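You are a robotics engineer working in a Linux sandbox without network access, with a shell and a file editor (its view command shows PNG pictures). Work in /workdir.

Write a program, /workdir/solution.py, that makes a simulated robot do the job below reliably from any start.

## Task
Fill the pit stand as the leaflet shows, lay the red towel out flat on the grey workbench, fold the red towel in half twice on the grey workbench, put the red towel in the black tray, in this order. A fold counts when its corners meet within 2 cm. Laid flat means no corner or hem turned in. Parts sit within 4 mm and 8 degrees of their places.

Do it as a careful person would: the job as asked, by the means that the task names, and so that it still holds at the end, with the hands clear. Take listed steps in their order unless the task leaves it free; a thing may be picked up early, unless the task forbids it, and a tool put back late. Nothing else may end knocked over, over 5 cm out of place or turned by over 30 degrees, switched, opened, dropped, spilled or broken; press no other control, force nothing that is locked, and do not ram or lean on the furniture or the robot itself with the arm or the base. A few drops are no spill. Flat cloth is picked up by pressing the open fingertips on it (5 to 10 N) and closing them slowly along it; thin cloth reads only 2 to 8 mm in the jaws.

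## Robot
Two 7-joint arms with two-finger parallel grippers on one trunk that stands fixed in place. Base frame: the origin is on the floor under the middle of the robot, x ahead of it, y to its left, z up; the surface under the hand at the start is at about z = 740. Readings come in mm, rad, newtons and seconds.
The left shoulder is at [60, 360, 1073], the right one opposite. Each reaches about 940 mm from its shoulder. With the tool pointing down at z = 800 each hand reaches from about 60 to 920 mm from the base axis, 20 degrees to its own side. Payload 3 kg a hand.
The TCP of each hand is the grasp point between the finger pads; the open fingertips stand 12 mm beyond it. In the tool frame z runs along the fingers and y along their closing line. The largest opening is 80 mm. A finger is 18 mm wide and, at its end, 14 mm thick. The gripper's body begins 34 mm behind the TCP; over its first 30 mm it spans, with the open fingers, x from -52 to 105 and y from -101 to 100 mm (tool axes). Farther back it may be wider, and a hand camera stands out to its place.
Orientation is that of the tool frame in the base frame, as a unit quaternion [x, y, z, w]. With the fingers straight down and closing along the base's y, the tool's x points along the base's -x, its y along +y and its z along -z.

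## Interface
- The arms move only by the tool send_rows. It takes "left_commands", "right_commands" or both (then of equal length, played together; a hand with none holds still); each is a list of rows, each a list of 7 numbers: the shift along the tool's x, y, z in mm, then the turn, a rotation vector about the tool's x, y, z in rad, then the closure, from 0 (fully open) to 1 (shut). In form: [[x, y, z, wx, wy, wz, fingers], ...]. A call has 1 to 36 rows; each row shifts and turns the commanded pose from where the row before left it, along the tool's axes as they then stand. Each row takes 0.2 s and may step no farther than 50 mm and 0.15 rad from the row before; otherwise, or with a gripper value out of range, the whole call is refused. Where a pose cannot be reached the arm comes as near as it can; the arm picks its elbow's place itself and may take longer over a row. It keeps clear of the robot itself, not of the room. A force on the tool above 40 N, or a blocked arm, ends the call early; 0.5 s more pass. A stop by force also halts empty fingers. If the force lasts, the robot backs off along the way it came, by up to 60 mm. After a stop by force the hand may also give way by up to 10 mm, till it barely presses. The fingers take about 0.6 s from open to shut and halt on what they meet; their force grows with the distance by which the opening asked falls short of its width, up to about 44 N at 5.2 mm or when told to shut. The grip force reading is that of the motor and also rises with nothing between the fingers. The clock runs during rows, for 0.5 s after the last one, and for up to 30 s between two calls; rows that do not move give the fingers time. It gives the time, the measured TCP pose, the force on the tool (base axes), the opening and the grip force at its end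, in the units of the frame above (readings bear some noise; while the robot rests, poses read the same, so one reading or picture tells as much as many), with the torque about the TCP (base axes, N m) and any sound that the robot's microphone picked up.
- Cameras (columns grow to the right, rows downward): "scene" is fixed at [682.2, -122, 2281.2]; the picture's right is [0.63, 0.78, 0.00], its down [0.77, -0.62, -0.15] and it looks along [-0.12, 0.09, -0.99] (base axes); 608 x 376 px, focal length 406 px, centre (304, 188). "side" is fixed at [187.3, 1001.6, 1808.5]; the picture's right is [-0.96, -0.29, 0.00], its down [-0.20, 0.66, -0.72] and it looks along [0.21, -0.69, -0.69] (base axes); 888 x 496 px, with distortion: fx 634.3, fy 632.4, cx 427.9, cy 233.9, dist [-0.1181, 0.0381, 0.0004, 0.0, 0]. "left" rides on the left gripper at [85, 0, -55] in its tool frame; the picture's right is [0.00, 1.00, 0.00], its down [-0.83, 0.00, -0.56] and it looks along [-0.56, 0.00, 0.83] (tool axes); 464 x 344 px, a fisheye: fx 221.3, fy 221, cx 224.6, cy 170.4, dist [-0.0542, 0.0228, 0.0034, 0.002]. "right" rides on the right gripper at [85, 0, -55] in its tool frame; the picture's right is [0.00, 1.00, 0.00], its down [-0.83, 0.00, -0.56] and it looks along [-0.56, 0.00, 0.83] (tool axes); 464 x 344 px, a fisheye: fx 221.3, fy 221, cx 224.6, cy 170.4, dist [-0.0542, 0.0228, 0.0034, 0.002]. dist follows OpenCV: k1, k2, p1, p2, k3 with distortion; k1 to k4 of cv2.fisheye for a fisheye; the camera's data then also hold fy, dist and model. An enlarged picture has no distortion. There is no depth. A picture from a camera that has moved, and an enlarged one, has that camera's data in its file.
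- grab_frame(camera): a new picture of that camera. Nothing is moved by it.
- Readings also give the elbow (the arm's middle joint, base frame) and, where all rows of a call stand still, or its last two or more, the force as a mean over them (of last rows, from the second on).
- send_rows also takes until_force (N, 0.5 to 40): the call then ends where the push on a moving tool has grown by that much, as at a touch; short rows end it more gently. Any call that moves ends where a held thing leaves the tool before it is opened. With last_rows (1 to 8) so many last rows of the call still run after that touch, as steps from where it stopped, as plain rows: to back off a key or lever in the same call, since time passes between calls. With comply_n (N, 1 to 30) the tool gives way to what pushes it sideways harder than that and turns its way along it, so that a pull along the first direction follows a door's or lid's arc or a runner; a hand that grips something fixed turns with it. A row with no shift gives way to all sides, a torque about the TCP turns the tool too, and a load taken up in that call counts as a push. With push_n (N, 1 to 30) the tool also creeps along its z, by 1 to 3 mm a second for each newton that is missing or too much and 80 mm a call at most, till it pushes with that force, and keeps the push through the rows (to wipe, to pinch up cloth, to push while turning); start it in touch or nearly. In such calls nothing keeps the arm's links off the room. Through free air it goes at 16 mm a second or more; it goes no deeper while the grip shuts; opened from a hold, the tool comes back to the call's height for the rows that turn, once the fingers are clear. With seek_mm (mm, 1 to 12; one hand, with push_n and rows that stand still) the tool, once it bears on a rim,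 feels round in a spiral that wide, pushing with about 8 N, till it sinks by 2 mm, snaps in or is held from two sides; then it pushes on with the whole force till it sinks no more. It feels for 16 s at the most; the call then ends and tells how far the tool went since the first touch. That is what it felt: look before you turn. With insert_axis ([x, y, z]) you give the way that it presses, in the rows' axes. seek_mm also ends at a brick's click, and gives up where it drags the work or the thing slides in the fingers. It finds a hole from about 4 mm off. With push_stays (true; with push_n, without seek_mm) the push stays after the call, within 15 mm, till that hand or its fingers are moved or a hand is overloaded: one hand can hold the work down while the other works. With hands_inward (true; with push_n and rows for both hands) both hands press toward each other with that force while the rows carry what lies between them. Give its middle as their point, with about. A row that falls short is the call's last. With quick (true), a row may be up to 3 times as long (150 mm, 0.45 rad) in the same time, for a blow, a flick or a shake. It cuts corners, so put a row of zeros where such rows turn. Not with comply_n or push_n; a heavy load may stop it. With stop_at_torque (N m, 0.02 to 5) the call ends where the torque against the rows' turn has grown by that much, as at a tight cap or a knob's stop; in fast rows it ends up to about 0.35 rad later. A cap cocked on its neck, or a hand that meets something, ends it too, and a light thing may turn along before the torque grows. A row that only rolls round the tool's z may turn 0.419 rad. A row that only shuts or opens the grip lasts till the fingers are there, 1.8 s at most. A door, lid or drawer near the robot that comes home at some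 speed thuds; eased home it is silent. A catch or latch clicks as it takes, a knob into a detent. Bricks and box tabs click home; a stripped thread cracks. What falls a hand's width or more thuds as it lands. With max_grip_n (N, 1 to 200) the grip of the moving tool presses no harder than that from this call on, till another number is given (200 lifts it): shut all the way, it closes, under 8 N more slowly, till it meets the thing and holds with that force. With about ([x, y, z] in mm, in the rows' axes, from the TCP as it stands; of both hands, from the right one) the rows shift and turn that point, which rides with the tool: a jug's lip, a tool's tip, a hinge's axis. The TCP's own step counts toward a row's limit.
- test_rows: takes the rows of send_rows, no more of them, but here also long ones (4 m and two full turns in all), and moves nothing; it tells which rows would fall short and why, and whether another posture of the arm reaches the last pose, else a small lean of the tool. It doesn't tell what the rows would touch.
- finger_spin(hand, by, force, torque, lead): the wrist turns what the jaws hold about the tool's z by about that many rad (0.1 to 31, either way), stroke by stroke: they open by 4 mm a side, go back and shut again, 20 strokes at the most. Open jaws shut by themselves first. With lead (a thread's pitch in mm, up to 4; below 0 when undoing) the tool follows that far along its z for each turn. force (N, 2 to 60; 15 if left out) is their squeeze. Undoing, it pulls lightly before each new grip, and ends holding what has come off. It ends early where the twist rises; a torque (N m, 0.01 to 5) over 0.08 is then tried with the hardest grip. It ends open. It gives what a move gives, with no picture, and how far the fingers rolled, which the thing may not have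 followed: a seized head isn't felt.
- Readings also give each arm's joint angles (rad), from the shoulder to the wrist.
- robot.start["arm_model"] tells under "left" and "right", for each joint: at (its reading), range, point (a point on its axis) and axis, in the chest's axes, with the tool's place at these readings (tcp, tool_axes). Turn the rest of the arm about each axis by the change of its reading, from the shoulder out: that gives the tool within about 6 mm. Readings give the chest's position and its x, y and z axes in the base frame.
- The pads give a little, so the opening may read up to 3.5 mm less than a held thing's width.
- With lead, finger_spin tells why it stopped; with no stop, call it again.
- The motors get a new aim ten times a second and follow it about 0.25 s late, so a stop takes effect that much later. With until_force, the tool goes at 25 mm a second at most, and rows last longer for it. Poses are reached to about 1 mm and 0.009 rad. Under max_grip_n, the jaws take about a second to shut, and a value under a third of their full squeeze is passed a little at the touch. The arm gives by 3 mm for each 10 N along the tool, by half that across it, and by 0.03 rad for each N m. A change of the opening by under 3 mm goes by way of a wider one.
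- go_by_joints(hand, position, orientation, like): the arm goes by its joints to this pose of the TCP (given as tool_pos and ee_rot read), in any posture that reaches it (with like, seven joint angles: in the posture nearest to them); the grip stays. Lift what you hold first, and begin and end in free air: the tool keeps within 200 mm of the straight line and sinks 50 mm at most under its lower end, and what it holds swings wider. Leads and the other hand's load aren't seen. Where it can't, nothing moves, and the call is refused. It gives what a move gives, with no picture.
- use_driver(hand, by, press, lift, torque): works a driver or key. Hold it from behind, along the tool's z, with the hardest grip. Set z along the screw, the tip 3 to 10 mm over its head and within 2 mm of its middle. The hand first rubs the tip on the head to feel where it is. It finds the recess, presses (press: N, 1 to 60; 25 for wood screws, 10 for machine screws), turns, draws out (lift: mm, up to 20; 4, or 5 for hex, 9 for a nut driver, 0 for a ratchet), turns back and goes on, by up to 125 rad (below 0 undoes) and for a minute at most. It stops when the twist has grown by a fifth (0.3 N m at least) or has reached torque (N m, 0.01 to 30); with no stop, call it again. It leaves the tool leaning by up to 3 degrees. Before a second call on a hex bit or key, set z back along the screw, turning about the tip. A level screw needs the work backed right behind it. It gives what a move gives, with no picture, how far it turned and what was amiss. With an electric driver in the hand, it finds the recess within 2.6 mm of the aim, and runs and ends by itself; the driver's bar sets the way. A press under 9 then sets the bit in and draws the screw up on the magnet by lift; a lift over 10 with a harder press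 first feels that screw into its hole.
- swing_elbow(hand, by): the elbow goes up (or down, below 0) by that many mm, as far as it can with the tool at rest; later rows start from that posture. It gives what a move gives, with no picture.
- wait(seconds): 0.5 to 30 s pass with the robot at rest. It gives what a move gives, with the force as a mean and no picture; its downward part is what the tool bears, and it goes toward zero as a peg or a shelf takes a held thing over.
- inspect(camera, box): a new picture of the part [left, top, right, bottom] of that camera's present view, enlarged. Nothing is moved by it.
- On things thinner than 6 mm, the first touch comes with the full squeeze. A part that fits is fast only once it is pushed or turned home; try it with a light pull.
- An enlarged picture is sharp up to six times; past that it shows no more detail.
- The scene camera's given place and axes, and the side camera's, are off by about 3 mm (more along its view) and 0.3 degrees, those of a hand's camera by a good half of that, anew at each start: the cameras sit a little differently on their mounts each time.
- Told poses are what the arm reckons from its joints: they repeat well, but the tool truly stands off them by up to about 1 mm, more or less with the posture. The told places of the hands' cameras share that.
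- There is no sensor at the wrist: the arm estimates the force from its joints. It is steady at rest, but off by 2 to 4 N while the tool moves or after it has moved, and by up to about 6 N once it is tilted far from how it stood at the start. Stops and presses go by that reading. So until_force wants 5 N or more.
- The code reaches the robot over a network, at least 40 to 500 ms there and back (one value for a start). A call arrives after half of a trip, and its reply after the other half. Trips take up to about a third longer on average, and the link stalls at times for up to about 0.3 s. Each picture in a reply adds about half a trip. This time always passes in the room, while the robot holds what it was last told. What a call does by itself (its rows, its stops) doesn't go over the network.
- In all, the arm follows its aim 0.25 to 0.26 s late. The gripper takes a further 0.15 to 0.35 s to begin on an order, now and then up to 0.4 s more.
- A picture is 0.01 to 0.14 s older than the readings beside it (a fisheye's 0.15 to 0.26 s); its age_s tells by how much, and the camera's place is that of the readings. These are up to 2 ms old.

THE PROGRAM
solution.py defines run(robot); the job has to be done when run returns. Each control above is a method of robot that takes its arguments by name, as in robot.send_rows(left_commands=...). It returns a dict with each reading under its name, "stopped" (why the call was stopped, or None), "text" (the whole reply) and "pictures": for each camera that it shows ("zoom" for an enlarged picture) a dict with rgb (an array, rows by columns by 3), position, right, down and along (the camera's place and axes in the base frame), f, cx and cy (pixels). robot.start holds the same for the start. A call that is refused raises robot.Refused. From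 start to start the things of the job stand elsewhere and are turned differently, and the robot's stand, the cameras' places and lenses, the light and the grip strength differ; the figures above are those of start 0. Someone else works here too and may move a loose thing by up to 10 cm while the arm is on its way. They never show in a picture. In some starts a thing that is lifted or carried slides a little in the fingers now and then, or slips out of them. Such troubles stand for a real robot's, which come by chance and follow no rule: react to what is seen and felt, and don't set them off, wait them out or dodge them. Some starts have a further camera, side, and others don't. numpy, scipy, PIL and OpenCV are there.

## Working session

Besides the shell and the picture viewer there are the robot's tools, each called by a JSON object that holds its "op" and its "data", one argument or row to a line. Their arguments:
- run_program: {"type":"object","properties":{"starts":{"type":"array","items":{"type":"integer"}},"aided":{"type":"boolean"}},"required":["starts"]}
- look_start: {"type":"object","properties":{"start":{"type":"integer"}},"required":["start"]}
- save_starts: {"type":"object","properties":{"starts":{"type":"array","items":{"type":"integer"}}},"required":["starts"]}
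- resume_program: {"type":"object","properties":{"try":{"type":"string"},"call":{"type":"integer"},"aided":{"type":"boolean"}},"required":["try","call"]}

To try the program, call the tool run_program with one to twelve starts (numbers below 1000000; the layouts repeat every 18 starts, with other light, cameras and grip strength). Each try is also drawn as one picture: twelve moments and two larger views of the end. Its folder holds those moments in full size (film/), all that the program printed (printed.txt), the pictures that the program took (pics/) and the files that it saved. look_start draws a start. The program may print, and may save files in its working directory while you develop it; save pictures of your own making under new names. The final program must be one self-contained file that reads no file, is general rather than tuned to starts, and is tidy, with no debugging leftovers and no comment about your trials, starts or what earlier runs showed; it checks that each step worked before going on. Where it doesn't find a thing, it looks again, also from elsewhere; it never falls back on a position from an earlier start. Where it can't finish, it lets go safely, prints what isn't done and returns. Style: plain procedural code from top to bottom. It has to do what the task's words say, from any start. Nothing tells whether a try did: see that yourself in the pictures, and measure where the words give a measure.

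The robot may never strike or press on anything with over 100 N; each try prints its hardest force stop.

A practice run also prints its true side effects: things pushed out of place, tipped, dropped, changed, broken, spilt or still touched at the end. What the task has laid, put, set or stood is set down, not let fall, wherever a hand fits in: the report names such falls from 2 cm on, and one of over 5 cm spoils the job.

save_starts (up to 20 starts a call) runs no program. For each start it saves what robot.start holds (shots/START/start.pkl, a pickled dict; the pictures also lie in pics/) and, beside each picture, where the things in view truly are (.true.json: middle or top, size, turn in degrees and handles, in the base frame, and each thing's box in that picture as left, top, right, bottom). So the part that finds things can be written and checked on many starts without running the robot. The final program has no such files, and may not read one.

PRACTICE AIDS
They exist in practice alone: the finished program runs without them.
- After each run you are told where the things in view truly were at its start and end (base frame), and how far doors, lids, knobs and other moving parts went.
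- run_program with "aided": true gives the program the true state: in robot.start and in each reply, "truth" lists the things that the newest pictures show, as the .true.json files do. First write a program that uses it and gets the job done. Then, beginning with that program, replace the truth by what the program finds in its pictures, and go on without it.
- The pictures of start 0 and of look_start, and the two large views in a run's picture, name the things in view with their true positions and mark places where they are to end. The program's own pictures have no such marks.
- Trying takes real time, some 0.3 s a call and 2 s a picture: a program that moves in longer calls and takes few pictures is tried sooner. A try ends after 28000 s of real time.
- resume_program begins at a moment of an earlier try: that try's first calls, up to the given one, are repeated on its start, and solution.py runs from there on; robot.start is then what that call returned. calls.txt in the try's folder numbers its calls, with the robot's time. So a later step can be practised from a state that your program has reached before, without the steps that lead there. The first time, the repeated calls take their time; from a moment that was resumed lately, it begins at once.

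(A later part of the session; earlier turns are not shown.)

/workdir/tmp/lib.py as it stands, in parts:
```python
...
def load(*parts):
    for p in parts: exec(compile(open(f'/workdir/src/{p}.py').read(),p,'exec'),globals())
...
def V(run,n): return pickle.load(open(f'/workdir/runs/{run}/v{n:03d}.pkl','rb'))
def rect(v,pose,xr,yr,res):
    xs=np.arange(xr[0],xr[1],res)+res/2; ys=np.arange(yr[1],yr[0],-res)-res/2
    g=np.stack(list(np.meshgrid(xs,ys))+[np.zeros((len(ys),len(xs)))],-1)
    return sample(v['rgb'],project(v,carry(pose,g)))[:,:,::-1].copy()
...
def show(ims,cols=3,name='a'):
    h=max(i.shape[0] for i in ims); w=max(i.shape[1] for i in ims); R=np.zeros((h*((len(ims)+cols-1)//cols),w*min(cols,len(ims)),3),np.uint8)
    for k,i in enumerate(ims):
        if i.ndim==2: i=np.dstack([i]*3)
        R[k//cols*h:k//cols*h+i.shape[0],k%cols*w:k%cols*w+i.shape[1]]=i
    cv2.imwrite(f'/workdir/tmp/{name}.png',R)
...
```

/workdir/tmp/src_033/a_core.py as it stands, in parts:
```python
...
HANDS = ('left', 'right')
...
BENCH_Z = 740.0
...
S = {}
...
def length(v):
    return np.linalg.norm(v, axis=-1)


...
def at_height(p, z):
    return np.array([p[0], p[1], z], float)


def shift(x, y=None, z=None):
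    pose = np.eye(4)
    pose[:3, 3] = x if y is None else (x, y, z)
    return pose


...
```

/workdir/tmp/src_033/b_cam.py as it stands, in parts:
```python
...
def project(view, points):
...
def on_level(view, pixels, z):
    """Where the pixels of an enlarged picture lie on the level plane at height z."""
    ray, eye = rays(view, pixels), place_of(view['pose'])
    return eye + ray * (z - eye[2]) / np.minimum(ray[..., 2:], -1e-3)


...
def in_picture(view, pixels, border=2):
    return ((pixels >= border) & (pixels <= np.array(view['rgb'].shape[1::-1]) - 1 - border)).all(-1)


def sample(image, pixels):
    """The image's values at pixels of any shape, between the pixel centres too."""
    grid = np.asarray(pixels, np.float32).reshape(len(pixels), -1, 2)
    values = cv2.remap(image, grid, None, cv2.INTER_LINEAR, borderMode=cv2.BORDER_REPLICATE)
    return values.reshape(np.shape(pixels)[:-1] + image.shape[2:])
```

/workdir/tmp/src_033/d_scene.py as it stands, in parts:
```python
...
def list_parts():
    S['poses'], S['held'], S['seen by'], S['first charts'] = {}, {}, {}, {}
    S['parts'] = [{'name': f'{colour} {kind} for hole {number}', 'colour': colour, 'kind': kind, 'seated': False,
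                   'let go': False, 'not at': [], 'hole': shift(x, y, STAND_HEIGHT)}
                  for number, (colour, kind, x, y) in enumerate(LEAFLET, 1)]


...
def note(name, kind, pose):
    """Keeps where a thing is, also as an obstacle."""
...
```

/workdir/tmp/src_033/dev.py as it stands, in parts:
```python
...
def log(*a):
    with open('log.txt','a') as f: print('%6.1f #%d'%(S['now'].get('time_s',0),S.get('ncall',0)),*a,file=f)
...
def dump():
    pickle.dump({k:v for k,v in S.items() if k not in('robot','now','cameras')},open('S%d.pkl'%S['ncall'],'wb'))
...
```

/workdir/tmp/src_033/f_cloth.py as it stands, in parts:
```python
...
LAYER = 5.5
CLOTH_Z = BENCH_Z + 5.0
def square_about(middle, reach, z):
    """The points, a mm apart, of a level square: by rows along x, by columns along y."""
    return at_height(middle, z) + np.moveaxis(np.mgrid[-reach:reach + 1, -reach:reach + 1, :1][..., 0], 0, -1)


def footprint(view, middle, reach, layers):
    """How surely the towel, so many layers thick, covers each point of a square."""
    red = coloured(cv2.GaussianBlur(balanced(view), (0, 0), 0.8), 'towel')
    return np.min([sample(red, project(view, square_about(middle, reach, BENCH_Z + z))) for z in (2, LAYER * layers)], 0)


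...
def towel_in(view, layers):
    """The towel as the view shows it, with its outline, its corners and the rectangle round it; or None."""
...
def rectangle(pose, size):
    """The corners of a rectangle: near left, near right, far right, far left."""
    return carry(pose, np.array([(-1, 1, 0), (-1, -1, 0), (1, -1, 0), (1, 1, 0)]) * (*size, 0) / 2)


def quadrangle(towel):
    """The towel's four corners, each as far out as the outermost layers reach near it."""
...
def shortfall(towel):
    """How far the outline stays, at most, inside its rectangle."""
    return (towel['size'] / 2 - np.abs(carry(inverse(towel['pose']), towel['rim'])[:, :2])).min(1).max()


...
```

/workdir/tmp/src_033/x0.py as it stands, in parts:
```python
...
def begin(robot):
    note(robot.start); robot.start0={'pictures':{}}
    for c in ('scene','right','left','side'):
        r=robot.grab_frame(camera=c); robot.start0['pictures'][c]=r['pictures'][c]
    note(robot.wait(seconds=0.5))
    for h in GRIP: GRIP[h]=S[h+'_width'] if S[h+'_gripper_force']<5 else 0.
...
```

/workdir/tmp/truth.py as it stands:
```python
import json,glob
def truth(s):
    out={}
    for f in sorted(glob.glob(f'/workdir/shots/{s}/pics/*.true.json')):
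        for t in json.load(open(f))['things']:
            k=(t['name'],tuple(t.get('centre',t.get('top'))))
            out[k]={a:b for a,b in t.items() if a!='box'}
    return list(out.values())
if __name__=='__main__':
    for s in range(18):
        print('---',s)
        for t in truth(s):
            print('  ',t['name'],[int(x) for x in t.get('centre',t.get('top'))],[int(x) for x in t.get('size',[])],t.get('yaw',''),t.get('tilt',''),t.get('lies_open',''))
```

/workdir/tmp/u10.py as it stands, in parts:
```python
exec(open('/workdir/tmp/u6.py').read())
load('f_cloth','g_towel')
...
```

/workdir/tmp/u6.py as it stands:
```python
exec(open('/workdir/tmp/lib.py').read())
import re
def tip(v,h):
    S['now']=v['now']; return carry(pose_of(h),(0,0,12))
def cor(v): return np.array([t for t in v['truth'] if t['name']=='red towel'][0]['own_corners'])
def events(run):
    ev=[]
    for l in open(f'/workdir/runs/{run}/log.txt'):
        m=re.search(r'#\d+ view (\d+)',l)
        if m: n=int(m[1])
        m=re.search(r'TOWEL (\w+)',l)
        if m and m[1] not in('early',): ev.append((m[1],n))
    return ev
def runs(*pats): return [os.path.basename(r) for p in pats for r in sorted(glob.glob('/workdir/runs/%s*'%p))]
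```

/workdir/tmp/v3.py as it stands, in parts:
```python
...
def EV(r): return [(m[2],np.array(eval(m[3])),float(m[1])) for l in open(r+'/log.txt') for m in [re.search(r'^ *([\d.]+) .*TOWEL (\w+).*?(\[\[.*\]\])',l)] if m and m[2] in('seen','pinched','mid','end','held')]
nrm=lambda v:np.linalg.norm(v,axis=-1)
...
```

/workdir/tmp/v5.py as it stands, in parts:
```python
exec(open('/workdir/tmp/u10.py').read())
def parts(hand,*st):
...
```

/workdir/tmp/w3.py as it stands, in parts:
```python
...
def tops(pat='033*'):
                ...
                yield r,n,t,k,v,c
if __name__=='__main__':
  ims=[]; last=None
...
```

```bash
cd /workdir; cat tmp/lib.py; cat > tmp/y1.py <<'E'
import sys; sys.argv=['','']
exec(open('/workdir/tmp/v3.py').read().split("if __name__")[0])
R={1:[],2:[]}
for r in sorted(glob.glob('/workdir/runs/03[34]*')):
    L=EV(r); o=None
    for i,(t,c,tm) in enumerate(L):
        if t=='pinched' and i+3<len(L) and L[i+2][0]=='end':
            a,b,m,d,e=[L[i+k][1] for k in (-1,0,1,2,3)]
            if nrm(a[:,None]-a).sum()>3700:
                o=np.array([np.argmax(a[:,:2]@w) for w in ((1,1),(1,-1),(-1,-1),(-1,1))]); R[1].append([*(e-m)[o[0],:2],*(e-m)[o[3],:2]])
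            elif o is not None: R[2].append([*(e-m)[o[0],:2],*(e-m)[o[1],:2],*((e-a)[o[1]]-(e-a)[o[0]])[:2],*e[o,2]-740])
for k in R: print(np.array(R[k]).T)
E
python3 tmp/y1.py | cat
```

```text
import pickle,time,json,sys,glob,os
sys.path.insert(0,'/workdir/tmp')
from truth import truth
def load(*parts):
    for p in parts: exec(compile(open(f'/workdir/src/{p}.py').read(),p,'exec'),globals())
load('a_core','b_cam')
np.set_printoptions(precision=2,suppress=True,linewidth=200)
def V(run,n): return pickle.load(open(f'/workdir/runs/{run}/v{n:03d}.pkl','rb'))
def rect(v,pose,xr,yr,res):
    xs=np.arange(xr[0],xr[1],res)+res/2; ys=np.arange(yr[1],yr[0],-res)-res/2
    g=np.stack(list(np.meshgrid(xs,ys))+[np.zeros((len(ys),len(xs)))],-1)
    return sample(v['rgb'],project(v,carry(pose,g)))[:,:,::-1].copy()
def grid(im,xr,yr,res,step=10):
    for x in range(int(np.ceil(xr[0]/step))*step,int(xr[1])+1,step):
        c=int((x-xr[0])/res); cv2.line(im,(c,0),(c,6),(0,255,255),1); cv2.putText(im,str(x),(c-8,18),0,.33,(0,255,255),1)
        for y in range(int(np.ceil(yr[0]/step))*step,int(yr[1])+1,step): cv2.circle(im,(c,int((yr[1]-y)/res)),1,(0,255,255),-1)
    for y in range(int(np.ceil(yr[0]/step))*step,int(yr[1])+1,step):
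        r=int((yr[1]-y)/res); cv2.putText(im,str(y),(0,r+4),0,.33,(0,255,255),1)
    return im
def show(ims,cols=3,name='a'):
    h=max(i.shape[0] for i in ims); w=max(i.shape[1] for i in ims); R=np.zeros((h*((len(ims)+cols-1)//cols),w*min(cols,len(ims)),3),np.uint8)
    for k,i in enumerate(ims):
        if i.ndim==2: i=np.dstack([i]*3)
        R[k//cols*h:k//cols*h+i.shape[0],k%cols*w:k%cols*w+i.shape[1]]=i
    cv2.imwrite(f'/workdir/tmp/{name}.png',R)
load('c_fit')
RUNS=['014_start18']+[os.path.basename(r) for r in sorted(glob.glob('/workdir/runs/015*'))]
class Rb: Refused=KeyError
def begin(run):
    r=Rb(); r.start=pickle.load(open(f'/workdir/runs/{run}/start.pkl','rb')); prepare(r); read_cameras(); return truth(int(run.split('start')[1])%18)
def draw(im,v,shape,pose,col=(0,255,255),k=1):
    for u in project(v,outline(v,shape,pose)[0]): cv2.circle(im,tuple((((u+.5)*k-.5)*16).astype(int)),6,col,-1,cv2.LINE_AA,4)
    return im
def bgr(v,k=1): return cv2.resize(v['rgb'][:,:,::-1],None,fx=k,fy=k,interpolation=cv2.INTER_AREA if k<1 else cv2.INTER_CUBIC)
os.system('rm -f /workdir/tmp/a.png')
load('d_scene')

def whole(r):
    a,b=V(r,1),V(r,9); v=dict(a); v['rgb']=np.hstack([a['rgb'][:,:720],b['rgb'][50:,250:]]); return v

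def true_scene(s):
    r=Rb(); r.start=pickle.load(open(f'/workdir/shots/{s}/start.pkl','rb')); prepare(r); read_cameras(); T=truth(s); list_parts()
    b=np.array([t for t in T if t['name']=='grey workbench'][0]['top'])
    note('bench','bench',shift(b)); note('board','board',shift(b+[-140,250,0])@turn(UP,90))
    lf=[t for t in T if 'leaflet' in t['name']] or [{'centre':b+[160,160,0],'yaw':-90}]
    note('leaflet','leaflet',shift(at_height(lf[0]['centre'],740))@turn(UP,lf[0]['yaw'])@shift(0,-96.5,0))
    t=[t for t in T if t['name']=='pit stand'][0]; note('stand','stand',shift(at_height(t['centre'],740))@turn(UP,t['yaw']))
    t=[t for t in T if t['name']=='towel tray'][0]; note('tray','tray',shift(at_height(t['top'],740))@turn(UP,t['yaw']))
    left=list(T)
    for p in S['parts']:
        t=[t for t in left if p['kind'] in t['name'] and (p['colour'] in t['name'] or p['kind']=='battery')][0]; left.remove(t)
        R=turn(UP,t['yaw'])
        if t['tilt']>45: R=R@(turn([1,0,0],-90) if t['centre'][2]>750 else turn([0,1,0],90))
        note(p['name'],p['kind'],shift(t['centre'])@R@shift(-middle_of(SHAPES[p['kind']])))
    return T
def put_arm(hand,q):
    P=tool_poses(hand,np.array([q]))[0]; S['now'].update({hand+'_joint angles':list(q),hand+'_tool_pos':P[:3,3],hand+'_ee_rot':Rotation.from_matrix(P[:3,:3]).as_quat()})
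def fake_park(hand):
    place = shoulder(hand) + {'left': (130, 330, -60), 'right': (330, 20, -40)}[hand]
    put_arm(hand,ways_to_do(hand,[{'poses':[pointing_down(place,heading(place-shoulder(hand))+180)],'cost':0}],80)[0]['joints'][0])
load('e_stand'); log=lambda *a:None
def cal_from_start():
    global look
    old=look; look=lambda h,p: dict(present_view(h),camera=h)
    for h in HANDS: calibrate(h)
    look=old
def VC(run,n):
    v=V(run,n); S['now'].update(v['now']); return dict(v,pose=camera_pose(v)@shift(S['drift'][v['camera']])) if 'along' in v else v
def fake_look(h,pts):
    w=present_view(h); eye=place_of(w['pose']); v=dict(camera=h,pose=frame(eye,w['pose'][:3,1],np.mean(pts,0)-eye),f=300.,cx=232.,cy=232.)
    v['rgb']=sample(w['rgb'],project(w,eye+100*rays(v,np.dstack(np.meshgrid(np.arange(464),np.arange(464)))))); return v
def cal_from_start():
    global look
    old=look; look=fake_look
    for h in HANDS: calibrate(h)
    look=old
def VV(run,n):
    v=V(run,n); S['now'].update(v['now']); return v
def true_stand(v):
    t=[t for t in v['truth'] if t['name']=='pit stand'][0]; return shift(at_height(t['centre'],740))@turn(UP,t['yaw'])
[[-1  1  5  0  0 -1  0  5  1 -1  0  0  0 -4 -2 -1 -1  3 -1  3  0  0 -1 -3
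  -1 -2  0 -1 -1 -2  0  2  0 -1 -2]
 [19 24 24 13 11 15 14 33 10 14 37 19 12 26 13 12 14 10 13 12 10  8 26 12
  10 12 17 11 24 10 12 22  8 10 12]
 [ 0 -3  0 -1  0 -1 -1  3  2  0  0 -1  0 -2 -5  0  1  0 -1  1 -1  1 -4 -2
  -3 -1 -5  1 -1  0  3  1  1 -1  0]
 [ 4  7  1  2  5  7  3  3  6  7  4  7  5  4  6  6  9  8  5  8  9  6  6  4
   6  3  3  5  3  3 10  8  8  3  5]]
[[18 24 15 16 15 14 17 14 13 14 14 19 20 15 25 21 19 23 19 17 30 22 28 19
  16 15 19 33 22 16 17 31 14]
 [ 0  4  2 -1  5  4  0  1  3  0  7 11  3  7  2 -2  3  2  1 -1 -5  6  3 -1
  -2 -2  0 -4 -1 -2  0 -5  5]
 [18 24 16 16 15 16 17 15 14 14 16 18 20 15 25 23 19 23 20 19 31 21 29 18
  18 16 19 33 21 17 17 30 15]
 [ 0  5  3  0  5  4  0  2  4  1  8 12  7 10  4 -2  3  2  4  3 -4  7  6 -1
   2 -1  4 -4  3 -1  1 -5  8]
 [-3  1  2 -2  1  1  0  2  2  0  5 -1 -1  0 -2  2 -1  0  0  3  1 -1  0  0
   2  1  0 -1  0  3  2 -1  0]
 [ 0 -1 -1  1 -2 -3  1 -2 -1  0  1  0  6  3  2 -1 -1 -1  2  3  0  0  2 -1
   2  1  3  0  3 -3 -2 -1  2]
 [ 3  3  3  3  3  3  4  3  3  3  3  3  3  3  3  3  3  3  3  3  3  3  3  3
   3  3  3  3  3  3  3  4  3]
 [ 8  7  8 11  8  8 12 10  8  8  9  8 10  9  8  8  9  8 12 12  8  9  9  8
  12  6 10  6 11  8  7  6  9]
 [13 10 11 17 14 12 17  7 14 12  9 14 16 14 13 11 14 14 18 19  9 13 15 14
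  18  7 16 12 17  9 14 10 14]
 [36 19 21 34 25 22 35 22 23 28 23 27 27 23 23 29 26 23 26 34 21 23 26 24
  25 23 27 24 32 20 29 22 23]]
```

```bash
cd /workdir; export OMP_NUM_THREADS=1; sed -i 's/(e-m)/(e-d)/g; s/^for k in R: print/np.set_printoptions(linewidth=200)\nfor k in R: print/; s/,\*((e-a).*-740\])/])/' tmp/y1.py; python3 tmp/y1.py; cat tmp/u10.py | head -8
cat > tmp/y2.py <<'E'
exec(open('/workdir/tmp/u6.py').read())
ims=[]
for run in runs('034'):
    ev=events(run)
    for i,(t,n) in enumerate(ev):
        if t=='goal_'+sys.argv[2]:
            v=V(run,n); c=cor(v); L=2 if np.ptp(c[:,0])<100 else 1
            if L!=int(sys.argv[1]): continue
            T=tip(v,sys.argv[2]); c=c[length(c-T)<90]; c=c[np.argsort(c[:,2])]; m=at_height(c[0],745); res=.5
            im=rect(v,shift(m),(-70,40),(-70,40),res)
            for j,p in enumerate(c):
                q=on_level(v,project(v,p),745)-m; cv2.circle(im,(int((q[0]+70)/res),int((40-q[1])/res)),3,[(255,0,0),(255,255,0),(0,255,0),(0,255,255)][j],1)
            cv2.putText(im,run[-3:]+':%d'%n,(3,215),0,.45,(0,255,255),1); ims.append(im)
show(ims[:15],5)
E
python3 tmp/y2.py 2 left
```

```text
[[ 0  0  2  0  0  0  0  0  0  0  0  0  0  1  0  0  1  1  0  1  0  0  3  0  0  0  2 -1 -2  0  0  0  1  1  0]
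 [ 1  0  1  0  0  0  0  0  1  0  1  0  2  1  0 -1 -1  0  0  0  0  0  0  0  0  0  0  0  2  0  0  0  0 -2  0]
 [ 0 -2 -1  0  0 -1  0  0  0  0 -1 -1  0 -1 -5  0  0  0 -1  0 -1 -1 -3 -2 -3  0 -3  0 -1  0 -1  0  0  0 -1]
 [ 0  1  0  0 -1  0  0  0  0  0  1  0  0  0  2  2  0  0  0  0  0  0  0  0  1  0  1  0  0  0  0  0  0  0  0]]
[[  0   0   0   0  -2   0   0   0   0   1  -2   0   0   0   2   0   1   0   0   0  13   1  -1   5   5   3   0  14   1   1   0  15   2]
 [  0   0   0   0   1   1   1   0   0   0   0   0   0   0  -1  -1   0   0   0   1  -6  -1   1  -2  -2  -5   0 -12  -1  -3   0  -9  -1]
 [  1   0   1   0  -2   1   0   0  -1   1  -1   0   0   0   2   1   1   0   1   3  14   0   0   5   8   4   0  14   2   2   0  14   3]
 [  0   1   0   1   1   0   0   0   0   0   2   1   1   2   0   0  -1   0   1   3  -6  -1   1  -2  -1  -5   2 -13   1  -3   1 -10   1]]
exec(open('/workdir/tmp/u6.py').read())
load('f_cloth','g_towel')
def state(run,n):
    true_scene(int(run.split('start')[1])%18); S.update(pickle.load(open(f'/workdir/runs/{run}/S{n}.pkl','rb')))
```

View /workdir/tmp/a.png

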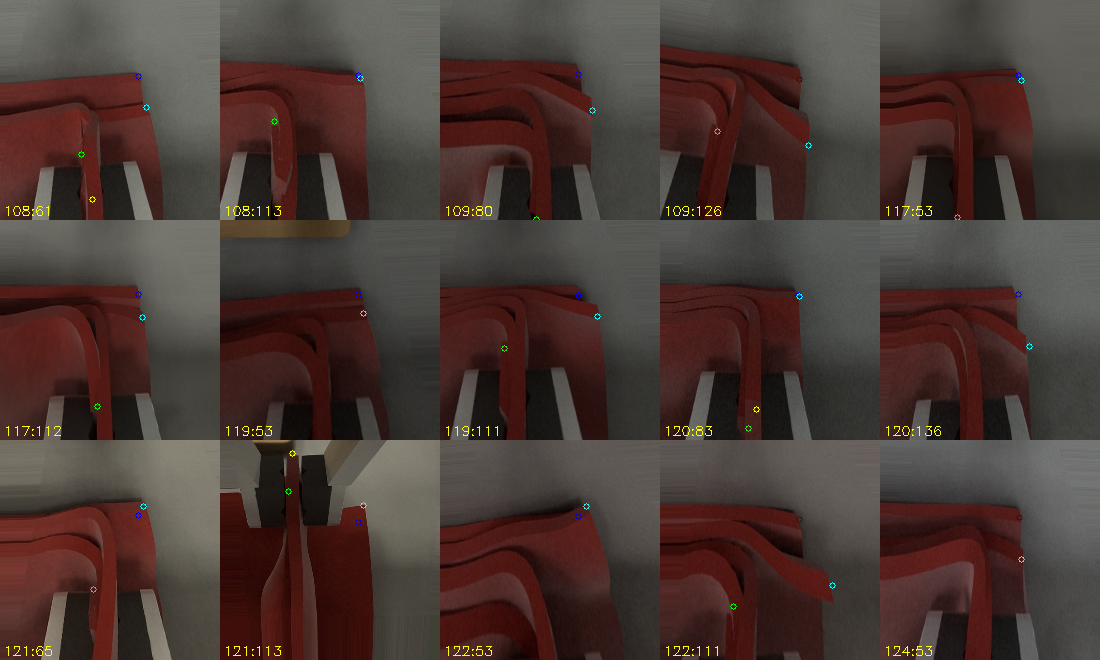

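```bash
cd /workdir; export OMP_NUM_THREADS=1; cat > tmp/y3.py <<'E'
# builds a compact data set of top views with frames
exec(open('/workdir/tmp/u10.py').read())
D=[]
for run in runs(*sys.argv[1:]):
    begin(run); list_parts(); S['corners laid']=[]
    note('bench','bench',shift(np.array([t for t in truth(int(run.split('start')[1])%18) if t['name']=='grey workbench'][0]['top'])))
    ev=events(run); goals={}; last=None
    for i,(t,n) in enumerate(ev):
        if t=='seen': seen=n
        if t.startswith('goal_'): goals[t[5:]]=n
        if t.startswith('top_'):
            v=V(run,n); c=cor(v); k=2 if np.ptp(c[:,0])<100 else 1; q=int(t[4])
            tw=towel_in(V(run,seen),2*k)
            tray=[x for x in v['truth'] if x['name']=='towel tray']
            if k==2 and tray and length((c.mean(0)-tray[0]['top'])[:2])<150: k=3
            if last is not None and last[0]==q and np.abs(c-last[1]).max()<3: continue
            last=q,c
            g=goals.get('right' if (k,q)==(1,3) else 'left') if k<3 else None
            D.append(dict(run=run,n=n,k=k,q=q,pose=tw['pose'],size=tw['size'],short=shortfall(tw),place=quadrangle(tw)[q],goal=g,true=c[length(c-quadrangle(tw)[q])<110]))
pickle.dump(D,open('/workdir/tmp/tops.pkl','wb')); print(len(D))
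E
timeout 500 python3 tmp/y3.py 033 034
cat > tmp/y4.py <<'E'
exec(open('/workdir/tmp/u10.py').read())
D=pickle.load(open('/workdir/tmp/tops.pkl','rb'))
def jutting(view,place,outward,layers):
    points=square_about(place,45,CLOTH_Z)[ndimage.binary_opening(footprint(view,place,45,layers)>0.5)]
    return points[np.argmax(points@outward.T@[(3,1,1),(1,1,3)],0)]
def hemprof(view,tip,across,along,z):
    light=np.log(view['rgb'].sum(2,dtype=np.float32)+10)
    depth,run,skew=np.meshgrid(np.arange(-8,50,.33),np.arange(4,26,.33),np.linspace(-.4,.4,21),indexing='ij')
    P=at_height(tip,z)-(depth+skew*(run-4))[...,None]*across-run[...,None]*along
    pr=sample(light,project(view,P)).mean(1)
    s=ndimage.gaussian_filter1d(pr,1.2,0,order=1)*3
    s=s-ndimage.median_filter(s,(25,1))
    return np.abs(s).max(1)
if __name__=='__main__':
  ims=[]
  for d in [d for d in D if d['k']==int(sys.argv[1])][int(sys.argv[2]):][:20]:
    v=V(d['run'],d['n']); L=min(2*d['k'],4); out=rectangle(np.eye(4),(2,2))[d['q'],:2,None]*d['pose'][:3,:2].T
    z=BENCH_Z+LAYER*L+4*(d['k']==3)
    J=jutting(v,d['place'],out,L); tip=at_height((J@out.T).max(0)@out,z)
    P=shift(tip); P[:3,:2]=out.T; res=1/3
    im=rect(v,P,(-50,24),(-50,24),res); im=cv2.convertScaleAbs(im,alpha=200/np.median(im[150:,:100,2]))
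    px=lambda p:(lambda q:(int((q[0]+50)/res),int((24-q[1])/res)))((p-tip)@out.T)
    for p in J: cv2.drawMarker(im,px(p),(0,0,0),0,7)
    for j,p in enumerate(d['true'][np.argsort(d['true'][:,2])]): cv2.circle(im,px(p),3,[(255,0,0),(255,255,0),(0,255,0),(0,255,255)][j],1)
    for a in (0,1):
        r=np.minimum(hemprof(v,tip,out[a],out[1-a],z),.1)*500; t=np.arange(-8,50,.33)
        pts=np.column_stack([(50-t)/res,r] if a==0 else [221-r,(24+t)/res]); cv2.polylines(im,[pts.astype(np.int32)],False,(255,0,0))
    cv2.putText(im,d['run'][-3:]+':%d'%d['n'],(3,215),0,.45,(0,255,255),1); ims.append(im)
  show(ims,5)
E
timeout 500 python3 tmp/y4.py 1 30
```

```text
Traceback (most recent call last):
  File "/workdir/tmp/y3.py", line 19, in <module>
    D.append(dict(run=run,n=n,k=k,q=q,pose=tw['pose'],size=tw['size'],short=shortfall(tw),place=quadrangle(tw)[q],goal=g,true=c[length(c-quadrangle(tw)[q])<110]))
                                           ~~^^^^^^^^
TypeError: 'NoneType' object is not subscriptable
Traceback (most recent call last):
  File "/workdir/tmp/y4.py", line 2, in <module>
    D=pickle.load(open('/workdir/tmp/tops.pkl','rb'))
                  ~~~~^^^^^^^^^^^^^^^^^^^^^^^^^^^^^^
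FileNotFoundError: [Errno 2] No such file or directory: '/workdir/tmp/tops.pkl'
```

View /workdir/tmp/a.png

```text
The path /workdir/tmp/a.png does not exist. Please provide a valid path.
```

```bash
cd /workdir; export OMP_NUM_THREADS=1; sed -i 's/^            tray=\[x/            if tw is None: print(run,seen,k); continue\n            tray=[x/' tmp/y3.py; timeout 500 python3 tmp/y3.py 033 034; timeout 500 python3 tmp/y4.py 1 30
```

```text
033_start113 148 2
034_start125 119 2
133
```

View /workdir/tmp/a.png

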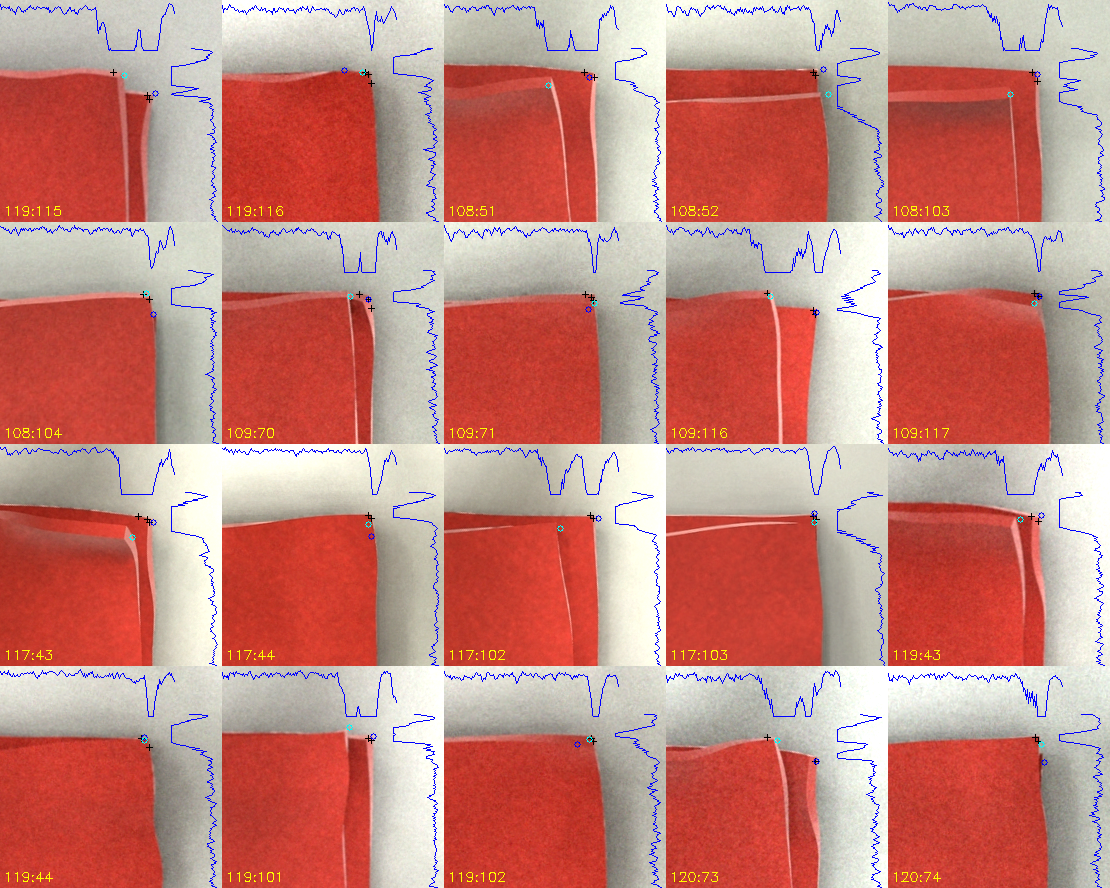

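```bash
cd /workdir; export OMP_NUM_THREADS=1; cat > tmp/y5.py <<'E'
exec(open('/workdir/tmp/y4.py').read().split("def hemprof")[0])
TH=float(os.environ.get('TH',.035))
def hem_depth(view,tip,across,along,first,last):
    depth,run=np.mgrid[50:-5:-1/3,first:last:1/3]
    light=np.log(sample(view['rgb'],project(view,tip-depth[...,None]*across-run[...,None]*along)).sum(2)+10.0)
    slope=3*ndimage.gaussian_filter(light,(1.3,5),(1,0))
    edge=np.abs(slope-ndimage.median_filter(slope,(31,1)))
    found=(edge>max(TH,8*np.median(edge)))&(edge==ndimage.maximum_filter1d(edge,5,0))
    return np.median((depth*found).max(0))
def top_corner(view,tip,out):
    a=np.array([hem_depth(view,tip,out[k],out[1-k],16,30) for k in (0,1)])
    b=np.array([hem_depth(view,tip,out[k],out[1-k],a[1-k]+1,a[1-k]+9) for k in (0,1)])
    return tip-a@out,tip-b@out
def spread(P): P=np.array(P)[:,:2]; return length(P[:,None]-P).max()
if __name__=='__main__':
  R=[]; ims=[]
  for d in D:
    v=V(d['run'],d['n']); L=min(2*d['k'],4); out=rectangle(np.eye(4),(2,2))[d['q'],:2,None]*d['pose'][:3,:2].T
    S['cameras']={h:v for h in HANDS}
    z=BENCH_Z+LAYER*L+4*(d['k']==3)
    J=jutting(v,d['place'],out,L); tip=at_height((J@out.T).max(0)@out,z)
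    a,b=top_corner(v,tip,out); T=d['true'][np.argsort(d['true'][:,2])]
    H=[]
    if d['goal']:
        G=jutting(V(d['run'],d['goal']),d['place'],out,L//2).mean(0); H=[G] if L==2 else G+stack
    P=np.array([*J,b,*H])
    if (d['k'],d['q'])==(1,3): stack=P-J.mean(0)
    R.append([d['k'],d['q'],int(d['run'][-3:]),d['n'],*((a-T[-1])@out.T),*((b-T[-1])@out.T),*(((G-T[0])@out.T) if len(H) else (0,0)),spread(T),spread([*J,b]),spread(P)])
  R=np.array(R); np.save('/workdir/tmp/R.npy',R)
  for k,q in ((1,0),(1,3),(2,3),(3,3)):
    r=R[(R[:,0]==k)&(R[:,1]==q)]; r=r[np.argsort(r[:,-3])]; print(k,q)
    for row in r[:,2:].T: print(''.join('%4.0f'%x for x in row))
E
timeout 500 python3 tmp/y5.py
```

```text
Traceback (most recent call last):
  File "/workdir/tmp/y5.py", line 28, in <module>
    R.append([d['k'],d['q'],int(d['run'][-3:]),d['n'],*((a-T[-1])@out.T),*((b-T[-1])@out.T),*(((G-T[0])@out.T) if len(H) else (0,0)),spread(T),spread([*J,b]),spread(P)])
                                                           ~^^^^
IndexError: index -1 is out of bounds for axis 0 with size 0
```

```bash
cd /workdir; export OMP_NUM_THREADS=1; sed -i "s/^  for d in D:/  for d in D:\n    if not len(d['true']): print(d['run'],d['n'],d['k'],heading(d['pose'][:3,0])); continue/" tmp/y5.py; timeout 500 python3 tmp/y5.py
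```

```text
033_start116 84 3 -35.38623809810914
1 0
 109 119 119 119 117 110 121 122 121 115 117 118 108 123 119 109 125 122 117 111 117 113 111 108 114 120 116 120 124 112 109 113 125 114 124
  70  43  46 101  43  48 103  43  55  46  46  55 103  52 115  76  84 101 102  42  99 113  95  51  95  73  52 126  43  51 116  50  41  52  86
   1   0   2  -1   2   3   0   2   4   1   3   3   1   2  -1  -1   1   1   2   3  -0  -0   1   4   2   2   2   1   3   1   2   5   3   5   1
  -1  -1  -0  -3   5   2  -2  -1  -2  -1  -1  -1  -2  -2   1  -1  -1  -2   1  -3  -2  -5  -3   1   4  -0  -1  -1   1   1  -1  -2  -1  -4   1
  -0  -2  -2  -0  -2  -1  -1  -1   0  -0  -0   0  -0   0  -2  -1  -1  -0  -1   0  -1  -1   0   2  -0  -0  -1  -1  -1  -1   1   2   1   1  -0
  -0  -0  -0  -3   4   2  -1  -2  -3  -1   3  -1  -2  -2  -0  -1  -1  -1   2  -3  -2  -5  -3  -1   4   0   1  -1   2   1  -1   4  -1  -4   1
   9  10  10  30  13   7  22  27  18   6  14  14   2   0  13   1  -6  26  12  -7   9   0  -2  -3 -11  -9 -13  -9  -9 -11   5 -12  -7 -14  -5
  -6  -7  -8 -25  -7  -9 -20 -18 -14 -11  -7  -5  -2   1 -16   3  -7 -17  -9  -6  -9  -1   0   2   5  -9   2   3   5   5 -13   3   3   2   2
   6   7   8   9   9   9  10  10  10  10  11  11  11  12  12  12  12  13  13  13  13  14  14  14  15  15  15  15  15  15  16  16  17  18  21
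   8   8  10   8   8  11  10  11  14  12   9  11  12  11  15  13  15  14  12  14  12  14  13  14  16  18  15  17  16  17  17  15  21  18  24
  17  20  21  45  24  18  37  41  37  17  25  25  13  13  35  15  15  45  27  14  25  14  13  14  16  19  15  17  16  17  28  15  21  18  24
1 3
 123 119 117 121 114 109 109 122 117 120 117 110 119 112 115 124 117 125 120 119 111 108 119 111 121 118 108 113 113 122 109 116 124 125 114
  53  44 100 104  96 117  71 102 103 127  44  49 102  52  47  44  47  85  74 116  96 104  47  43  56  56  52 114  51  44  77  53  87  42  53
   0   2   1   1   1   1  -0  -1   1   1   1  -1   1  -1   0   1  -0  -1  -1   3  -0   1   1   1   1   1  -4  -0   0   0   2   1  -0   0   1
  -0  -0  -1  -2  -1   3   0  -0  -1   1   2   1  -1   1  -2   2   3  -2   2  -2  -1  -2  -2   6  -0   0  -3  -0  -2  -2  -0   2  -1  -4  13
   0   2   1   1   1   1  -0  -1   1   0   1  -2   1  -1   0   0  -1  -1  -1   3  -0   1   1  -4   1   1  -4  -0   0   0   2   1  -0   0  -3
   0   0 -10  -2  -0  -0   3  -0   2   4   3   1   0   1  -1   1   3  -1   2   0  -2  -1  -1   1  -0   1  -1  -1   6  -1  -0   3   0  -2   6
  28  26  30  22  28   0  30  27  29  29  30  29  33  33  30  16  29  31  30  20  28  29  32   8  30  10  16  35  33  11  37  15  19   8   5
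 -21 -22 -17 -20 -19  -0 -18 -19 -16 -21 -16 -23 -17 -19 -20 -11 -20 -20 -14 -19 -23 -13 -22 -12 -19 -14 -14 -21 -23 -13 -20 -16 -14  -9 -13
   0   1   2   2   2   3   3   3   3   3   4   4   4   4   5   5   6   6   6   6   6   7   7   8   8   8   8   9   9   9  10  11  11  13  15
   2   4  12   3   4   4   4   1   1   1   1   4   1   1   4   4   1   2   1   4   3   3   2  13   1   1   9   3  11   1   1  12   1  15  16
  37  35  35  31  34   4  39  32  33  38  38  38  35  36  33  20  39  34  40  23  32  38  32  16  39  15  23  35  41  22  35  23  35  15  16
2 3
 114 125 120 112 109 122 121 113 120 113 111 117 111 110 119 119 115 119 109 125 108 118 124 119 117 109 108 124 116 117 122 114 121
 113 101 143  69 133 118 120 131  93  68 113  64  60  66  63  64  64 118  90  61 120  73  63 133  63  94  71 103  70 117  63  70  75
  -1  -3  -1  -3  -2  -4  -3  -4   0  -2  -3   1  -1  -0   2  -1   2   3  -2  -2  -1  -0  -1   6   0   8   0  -0   2  -4   0   1   1
   2  -0   4   1   3   0   0   3   5   4   2   3   3  -4  -3   0  -1  -0  -2   8  -0  -0  -1   2  -1  -2  -1   2   1   0   5   6   4
   1  -2  -1  -2  -2  -3   1  -1   0   1  -3   1  -0   2   2   0   1   3  -1  -3  -3   0  -0   5  -0  -0   0  -1   2   1  23   2  15
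  -1  -1   3   0   2  -0   0   3   3   1   2   2   1  -4  -3   0  -1   0  -2  -1  -0   0  -1   1  -1  -2  -1   1   1   1  -2   6   4
   1  -1  -9   2  -2  -4 -10   2  -9   0  -2   1   1  -1  -0  -0   1   3  -1 -12  -2   3  -4   3 -14   2  -3   0   3  -1  -8  -2   1
  -3  -5   1  -5  -2  -2  12  -5   4  -6   1  -2  -5  -1   2  -2  -2  -1   2   0   0  -4   5  -1   7   1   0   2  -9   1  16  -0  10
   4   7   8   9   9  10  11  11  11  12  13  13  13  13  14  14  14  15  15  16  17  17  17  17  19  20  21  21  21  23  24  27  27
   4   8   9  11  10  12   9  12   9  13  15  13  17  12  14  14   5  15  15  20  16   9   1  14   9  21  15  13  24  18   9  29   1
  34  41  38  45  13  39  31  44  40  41  40  51  19  39  42  42  40  42  48  30  55  30  20  25  38  43  35  47  37  55  22  29  39
3 3
 109 109 125 113 121 114 114 121 115 112 118 112 118 115 122 110 110 122 119 119 119 119 116 124 117 117 124 109 109
 151 147 116 145 134 127 131 138  82  83  87  87  91  78 132  80  84 136 136 132 149 153  88 121 131 138 117 108 112
   0  -2  -0  -4  -4   4  -0  -4   0   0   0  -1   0  -0  -6   0   2  -3  -1   1   4   2   1   0  20  20   3   0   1
  -1  -1   0   3   1  -1  -0   2  -1   2  -5   0  -4  -1   2  -4   1  -0  -5  -3   2   1   1   1   1   1   0  -1  -1
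  -0  -2   0  -0  -0   4   0  -1  -1  -1  -0  -1  -1  -1  -5   1   2  -3   1   1  20  -2   0  -1  -1   1  16  -2  -2
  -1  -1  -1   2   2   0  -1   2  -1   1  -5   0  -4  -1   2   1   0   0  -2  -1  -0   0   1   1   1  -1   0  -1  -1
   0   0   0   0   0   0   0   0   0   0   0   0   0   0   0   0   0   0   0   0   0   0   0   0   0   0   0   0   0
   0   0   0   0   0   0   0   0   0   0   0   0   0   0   0   0   0   0   0   0   0   0   0   0   0   0   0   0   0
   7   8   9  11  12  12  12  12  14  15  15  15  15  15  16  16  16  17  17  18  19  19  19  20  20  20  20  22  22
  10  10   9  11  14  13  14  15  14  16  13  16  12  13  20  48  16  21  35  31  18  21  22  17  45  50  27  32  33
  10  10   9  11  14  13  14  15  14  16  13  16  12  13  20  48  16  21  35  31  18  21  22  17  45  50  27  32  33
```

```bash
cd /workdir; export OMP_NUM_THREADS=1; python3 - <<'E'
s=open('tmp/y4.py').read()
s=s.replace("    return points[np.argmax(","    points=points[in_picture(view,project(view,points))]\n    return points[np.argmax(")
open('tmp/y4.py','w').write(s)
s=open('tmp/y5.py').read()
s=s.replace("  R=np.array(R);","""    if abs(spread(P)-spread(T))>5:
        Q=shift(tip); Q[:3,:2]=out.T; res=1/3
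        im=rect(v,Q,(-50,24),(-50,24),res); im=cv2.convertScaleAbs(im,alpha=200/np.median(im[150:,:100,2]))
        px=lambda p:(lambda q:(int((q[0]+50)/res),int((24-q[1])/res)))((p-tip)@out.T)
        for p in P: cv2.drawMarker(im,px(p),(0,0,0),0,7)
        cv2.drawMarker(im,px(b),(255,255,255),1,7)
        for j,p in enumerate(T): cv2.circle(im,px(p),3,[(255,0,0),(255,255,0),(0,255,0),(0,255,255)][j],1)
        cv2.putText(im,d['run'][-3:]+':%d k%d'%(d['n'],d['k']),(3,215),0,.45,(0,255,255),1); ims.append(im)
  show(ims[:25],5); print(len(ims)); R=np.array(R);""").replace("r[:,2:].T","r[:,6:].T")
open('tmp/y5.py','w').write(s)
E
timeout 500 python3 tmp/y5.py
```

```text
033_start116 84 3 -35.38623809810914
86
1 0
  -0  -2  -2  -0  -2  -1  -1  -1   0  -0  -0   0  -0   0  -2  -1  -1  -0  -1   0  -1  -1   0   2  -0  -0  -1  -1  -1  -1   1   2   1   1  -0
  -0  -0  -0  -3   4   2  -1  -2  -3  -1   3  -1  -2  -2  -0  -1  -1  -1   2  -3  -2  -5  -3  -1   4   0   1  -1   2   1  -1   4  -1  -4   1
   9  10  10  30  13   7  22  27  18   6  14  14   2   0  13   1  -6  26  12  -7   9   0  -2  -3 -11  -9 -13  -9  -9 -11   5 -12  -7 -14  -5
  -6  -7  -8 -25  -7  -9 -20 -18 -14 -11  -7  -5  -2   1 -16   3  -7 -17  -9  -6  -9  -1   0   2   5  -9   2   3   5   5 -13   3   3   2   2
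   6   7   8   9   9   9  10  10  10  10  11  11  11  12  12  12  12  13  13  13  13  14  14  14  15  15  15  15  15  15  16  16  17  18  21
   8   8  10   8   8  11  10  11  14  12   9  11  12  11  15  13  15  14  12  14  12  14  13  14  16  18  15  17  16  17  17  15  21  18  24
  17  20  21  45  24  18  37  41  37  17  25  25  13  13  35  15  15  45  27  14  25  14  13  14  16  19  15  17  16  17  28  15  21  18  24
1 3
   0   2   1   1   1   1  -0  -1   1   0   1  -2   1  -1   0   0  -1  -1  -1   3  -0   1   1  -4   1   1  -4  -0   0   0   2   1  -0   0  -3
   0   0 -10  -2  -0  -0   3  -0   2   4   3   1   0   1  -1   1   3  -1   2   0  -2  -1  -1   1  -0   1  -1  -1   6  -1  -0   3   0  -2   6
  28  26  30  22  28   0  30  27  29  29  30  29  33  33  30  16  29  31  30  20  28  29  32   8  30  10  16  35  33  11  37  15  19   8   5
 -21 -22 -17 -20 -19  -0 -18 -19 -16 -21 -16 -23 -17 -19 -20 -11 -20 -20 -14 -19 -23 -13 -22 -12 -19 -14 -14 -21 -23 -13 -20 -16 -14  -9 -13
   0   1   2   2   2   3   3   3   3   3   4   4   4   4   5   5   6   6   6   6   6   7   7   8   8   8   8   9   9   9  10  11  11  13  15
   2   4  12   3   4   4   4   1   1   1   1   4   1   1   4   4   1   2   1   4   3   3   2  13   1   1   9   3  11   1   1  12   1  15  16
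  37  35  35  31  34   4  39  32  33  38  38  38  35  36  33  20  39  34  40  23  32  38  32  16  39  15  23  35  41  22  35  23  35  15  16
2 3
   1  -2  -1  -2  -2  -3   1  -1   0   1  -3   1  -0   2   2   0   1   3  -1  -3  -3   0  -0   5  -0  -0   0  -1   2   1  23   2  15
  -1  -1   3   0   2  -0   0   3   3   1   2   2   1  -4  -3   0  -1   0  -2  -1  -0   0  -1   1  -1  -2  -1   1   1   1  -2   6   4
   1  -1  -9   2  -2  -4 -10   2  -9   0  -2   1   1  -1  -0  -0   1   3  -1 -12  -2   3  -4   3 -14   2  -3   0   3  -1  -8  -2   1
  -3  -5   1  -5  -2  -2  12  -5   4  -6   1  -2  -5  -1   2  -2  -2  -1   2   0   0  -4   5  -1   7   1   0   2  -9   1  16  -0  10
   4   7   8   9   9  10  11  11  11  12  13  13  13  13  14  14  14  15  15  16  17  17  17  17  19  20  21  21  21  23  24  27  27
   4   8   9  11  10  12   9  12   9  13  15  13  17  12  14  14   5  15  15  20  16   9   1  14   9  21  15  13  24  18   9  29   1
  34  41  38  45  13  39  31  44  40  41  40  51  19  39  42  42  40  42  48  30  55  30  20  25  38  43  35  47  37  55  22  29  39
3 3
  -0  -2   0  -0  -0   4   0  -1  -1  -1  -0  -1  -1  -1  -5   1   2  -3   1   1  20  -2   0  -1  -1   1  16  -2  -2
  -1  -1  -1   2   2   0  -1   2  -1   1  -5   0  -4  -1   2   1   0   0  -2  -1  -0   0   1   1   1  -1   0  -1  -1
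   0   0   0   0   0   0   0   0   0   0   0   0   0   0   0   0   0   0   0   0   0   0   0   0   0   0   0   0   0
   0   0   0   0   0   0   0   0   0   0   0   0   0   0   0   0   0   0   0   0   0   0   0   0   0   0   0   0   0
   7   8   9  11  12  12  12  12  14  15  15  15  15  15  16  16  16  17  17  18  19  19  19  20  20  20  20  22  22
  10  10   9  11  14  13  14  15  14  16  13  16  12  13  20  48  16  21  35  31  18  21  22  17  45  50  27  32  33
  10  10   9  11  14  13  14  15  14  16  13  16  12  13  20  48  16  21  35  31  18  21  22  17  45  50  27  32  33
```

View /workdir/tmp/a.png

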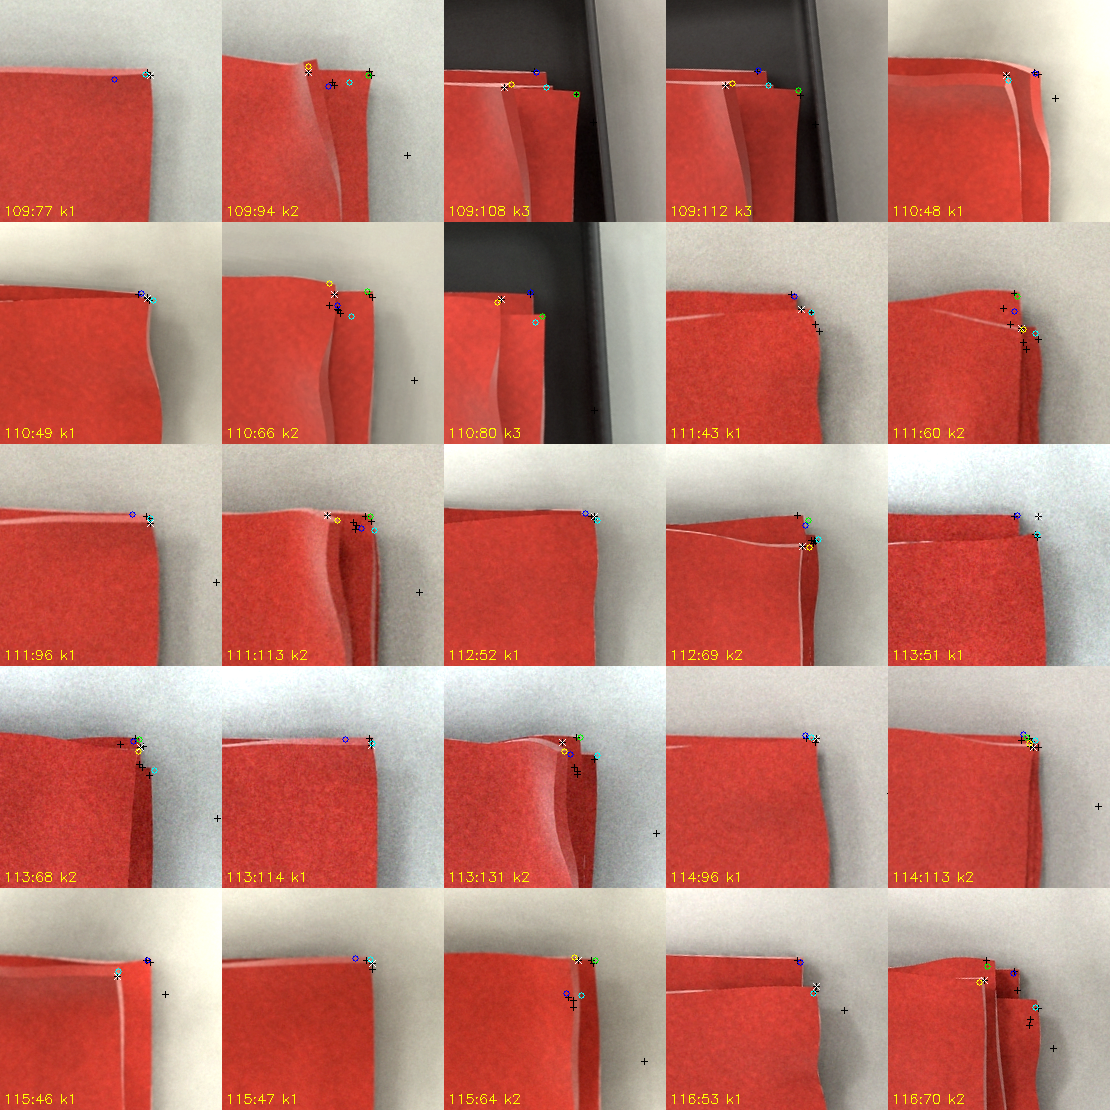

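```bash
cd /workdir; export OMP_NUM_THREADS=1; sed -n 4,11p src/c_fit.py; sed -i 's/(-70,40),(-70,40),res/(-55,55),(-70,40),res/; s/q\[0\]+70/q[0]+55/; s/show(ims\[:15\],5)/show(ims[:10],5,sys.argv[2])/' tmp/y2.py; python3 tmp/y2.py 1 left; python3 tmp/y2.py 1 right; python3 -c "
import cv2,numpy as np; cv2.imwrite('tmp/a.png',np.vstack([cv2.imread('tmp/left.png'),cv2.imread('tmp/right.png')]))"
```

```text
COLOURS = {
    'red': (2, 11, .45, 2, .2, 9), 'orange': (24, 9, .6, 2, .3, 9), 'wood': (33, 7, .28, .62, .5, 9),
    'yellow': (47, 8, .55, 2, .3, 9), 'green': (139, 20, .33, 2, .2, 9), 'teal': (180, 16, .5, 2, .2, 9),
    'blue': (222, 18, .5, 2, .05, 9), 'purple': (282, 24, .35, 2, .2, 9), 'pink': (334, 15, .33, 2, .4, 9),
    'black': (0, 999, -1, .4, -1, .7), 'silver': (0, 999, -1, .25, .85, 9), 'pale': (0, 999, -1, .28, .6, 9),
    'towel': (0, 15, .28, 2, 0, 9)}
```

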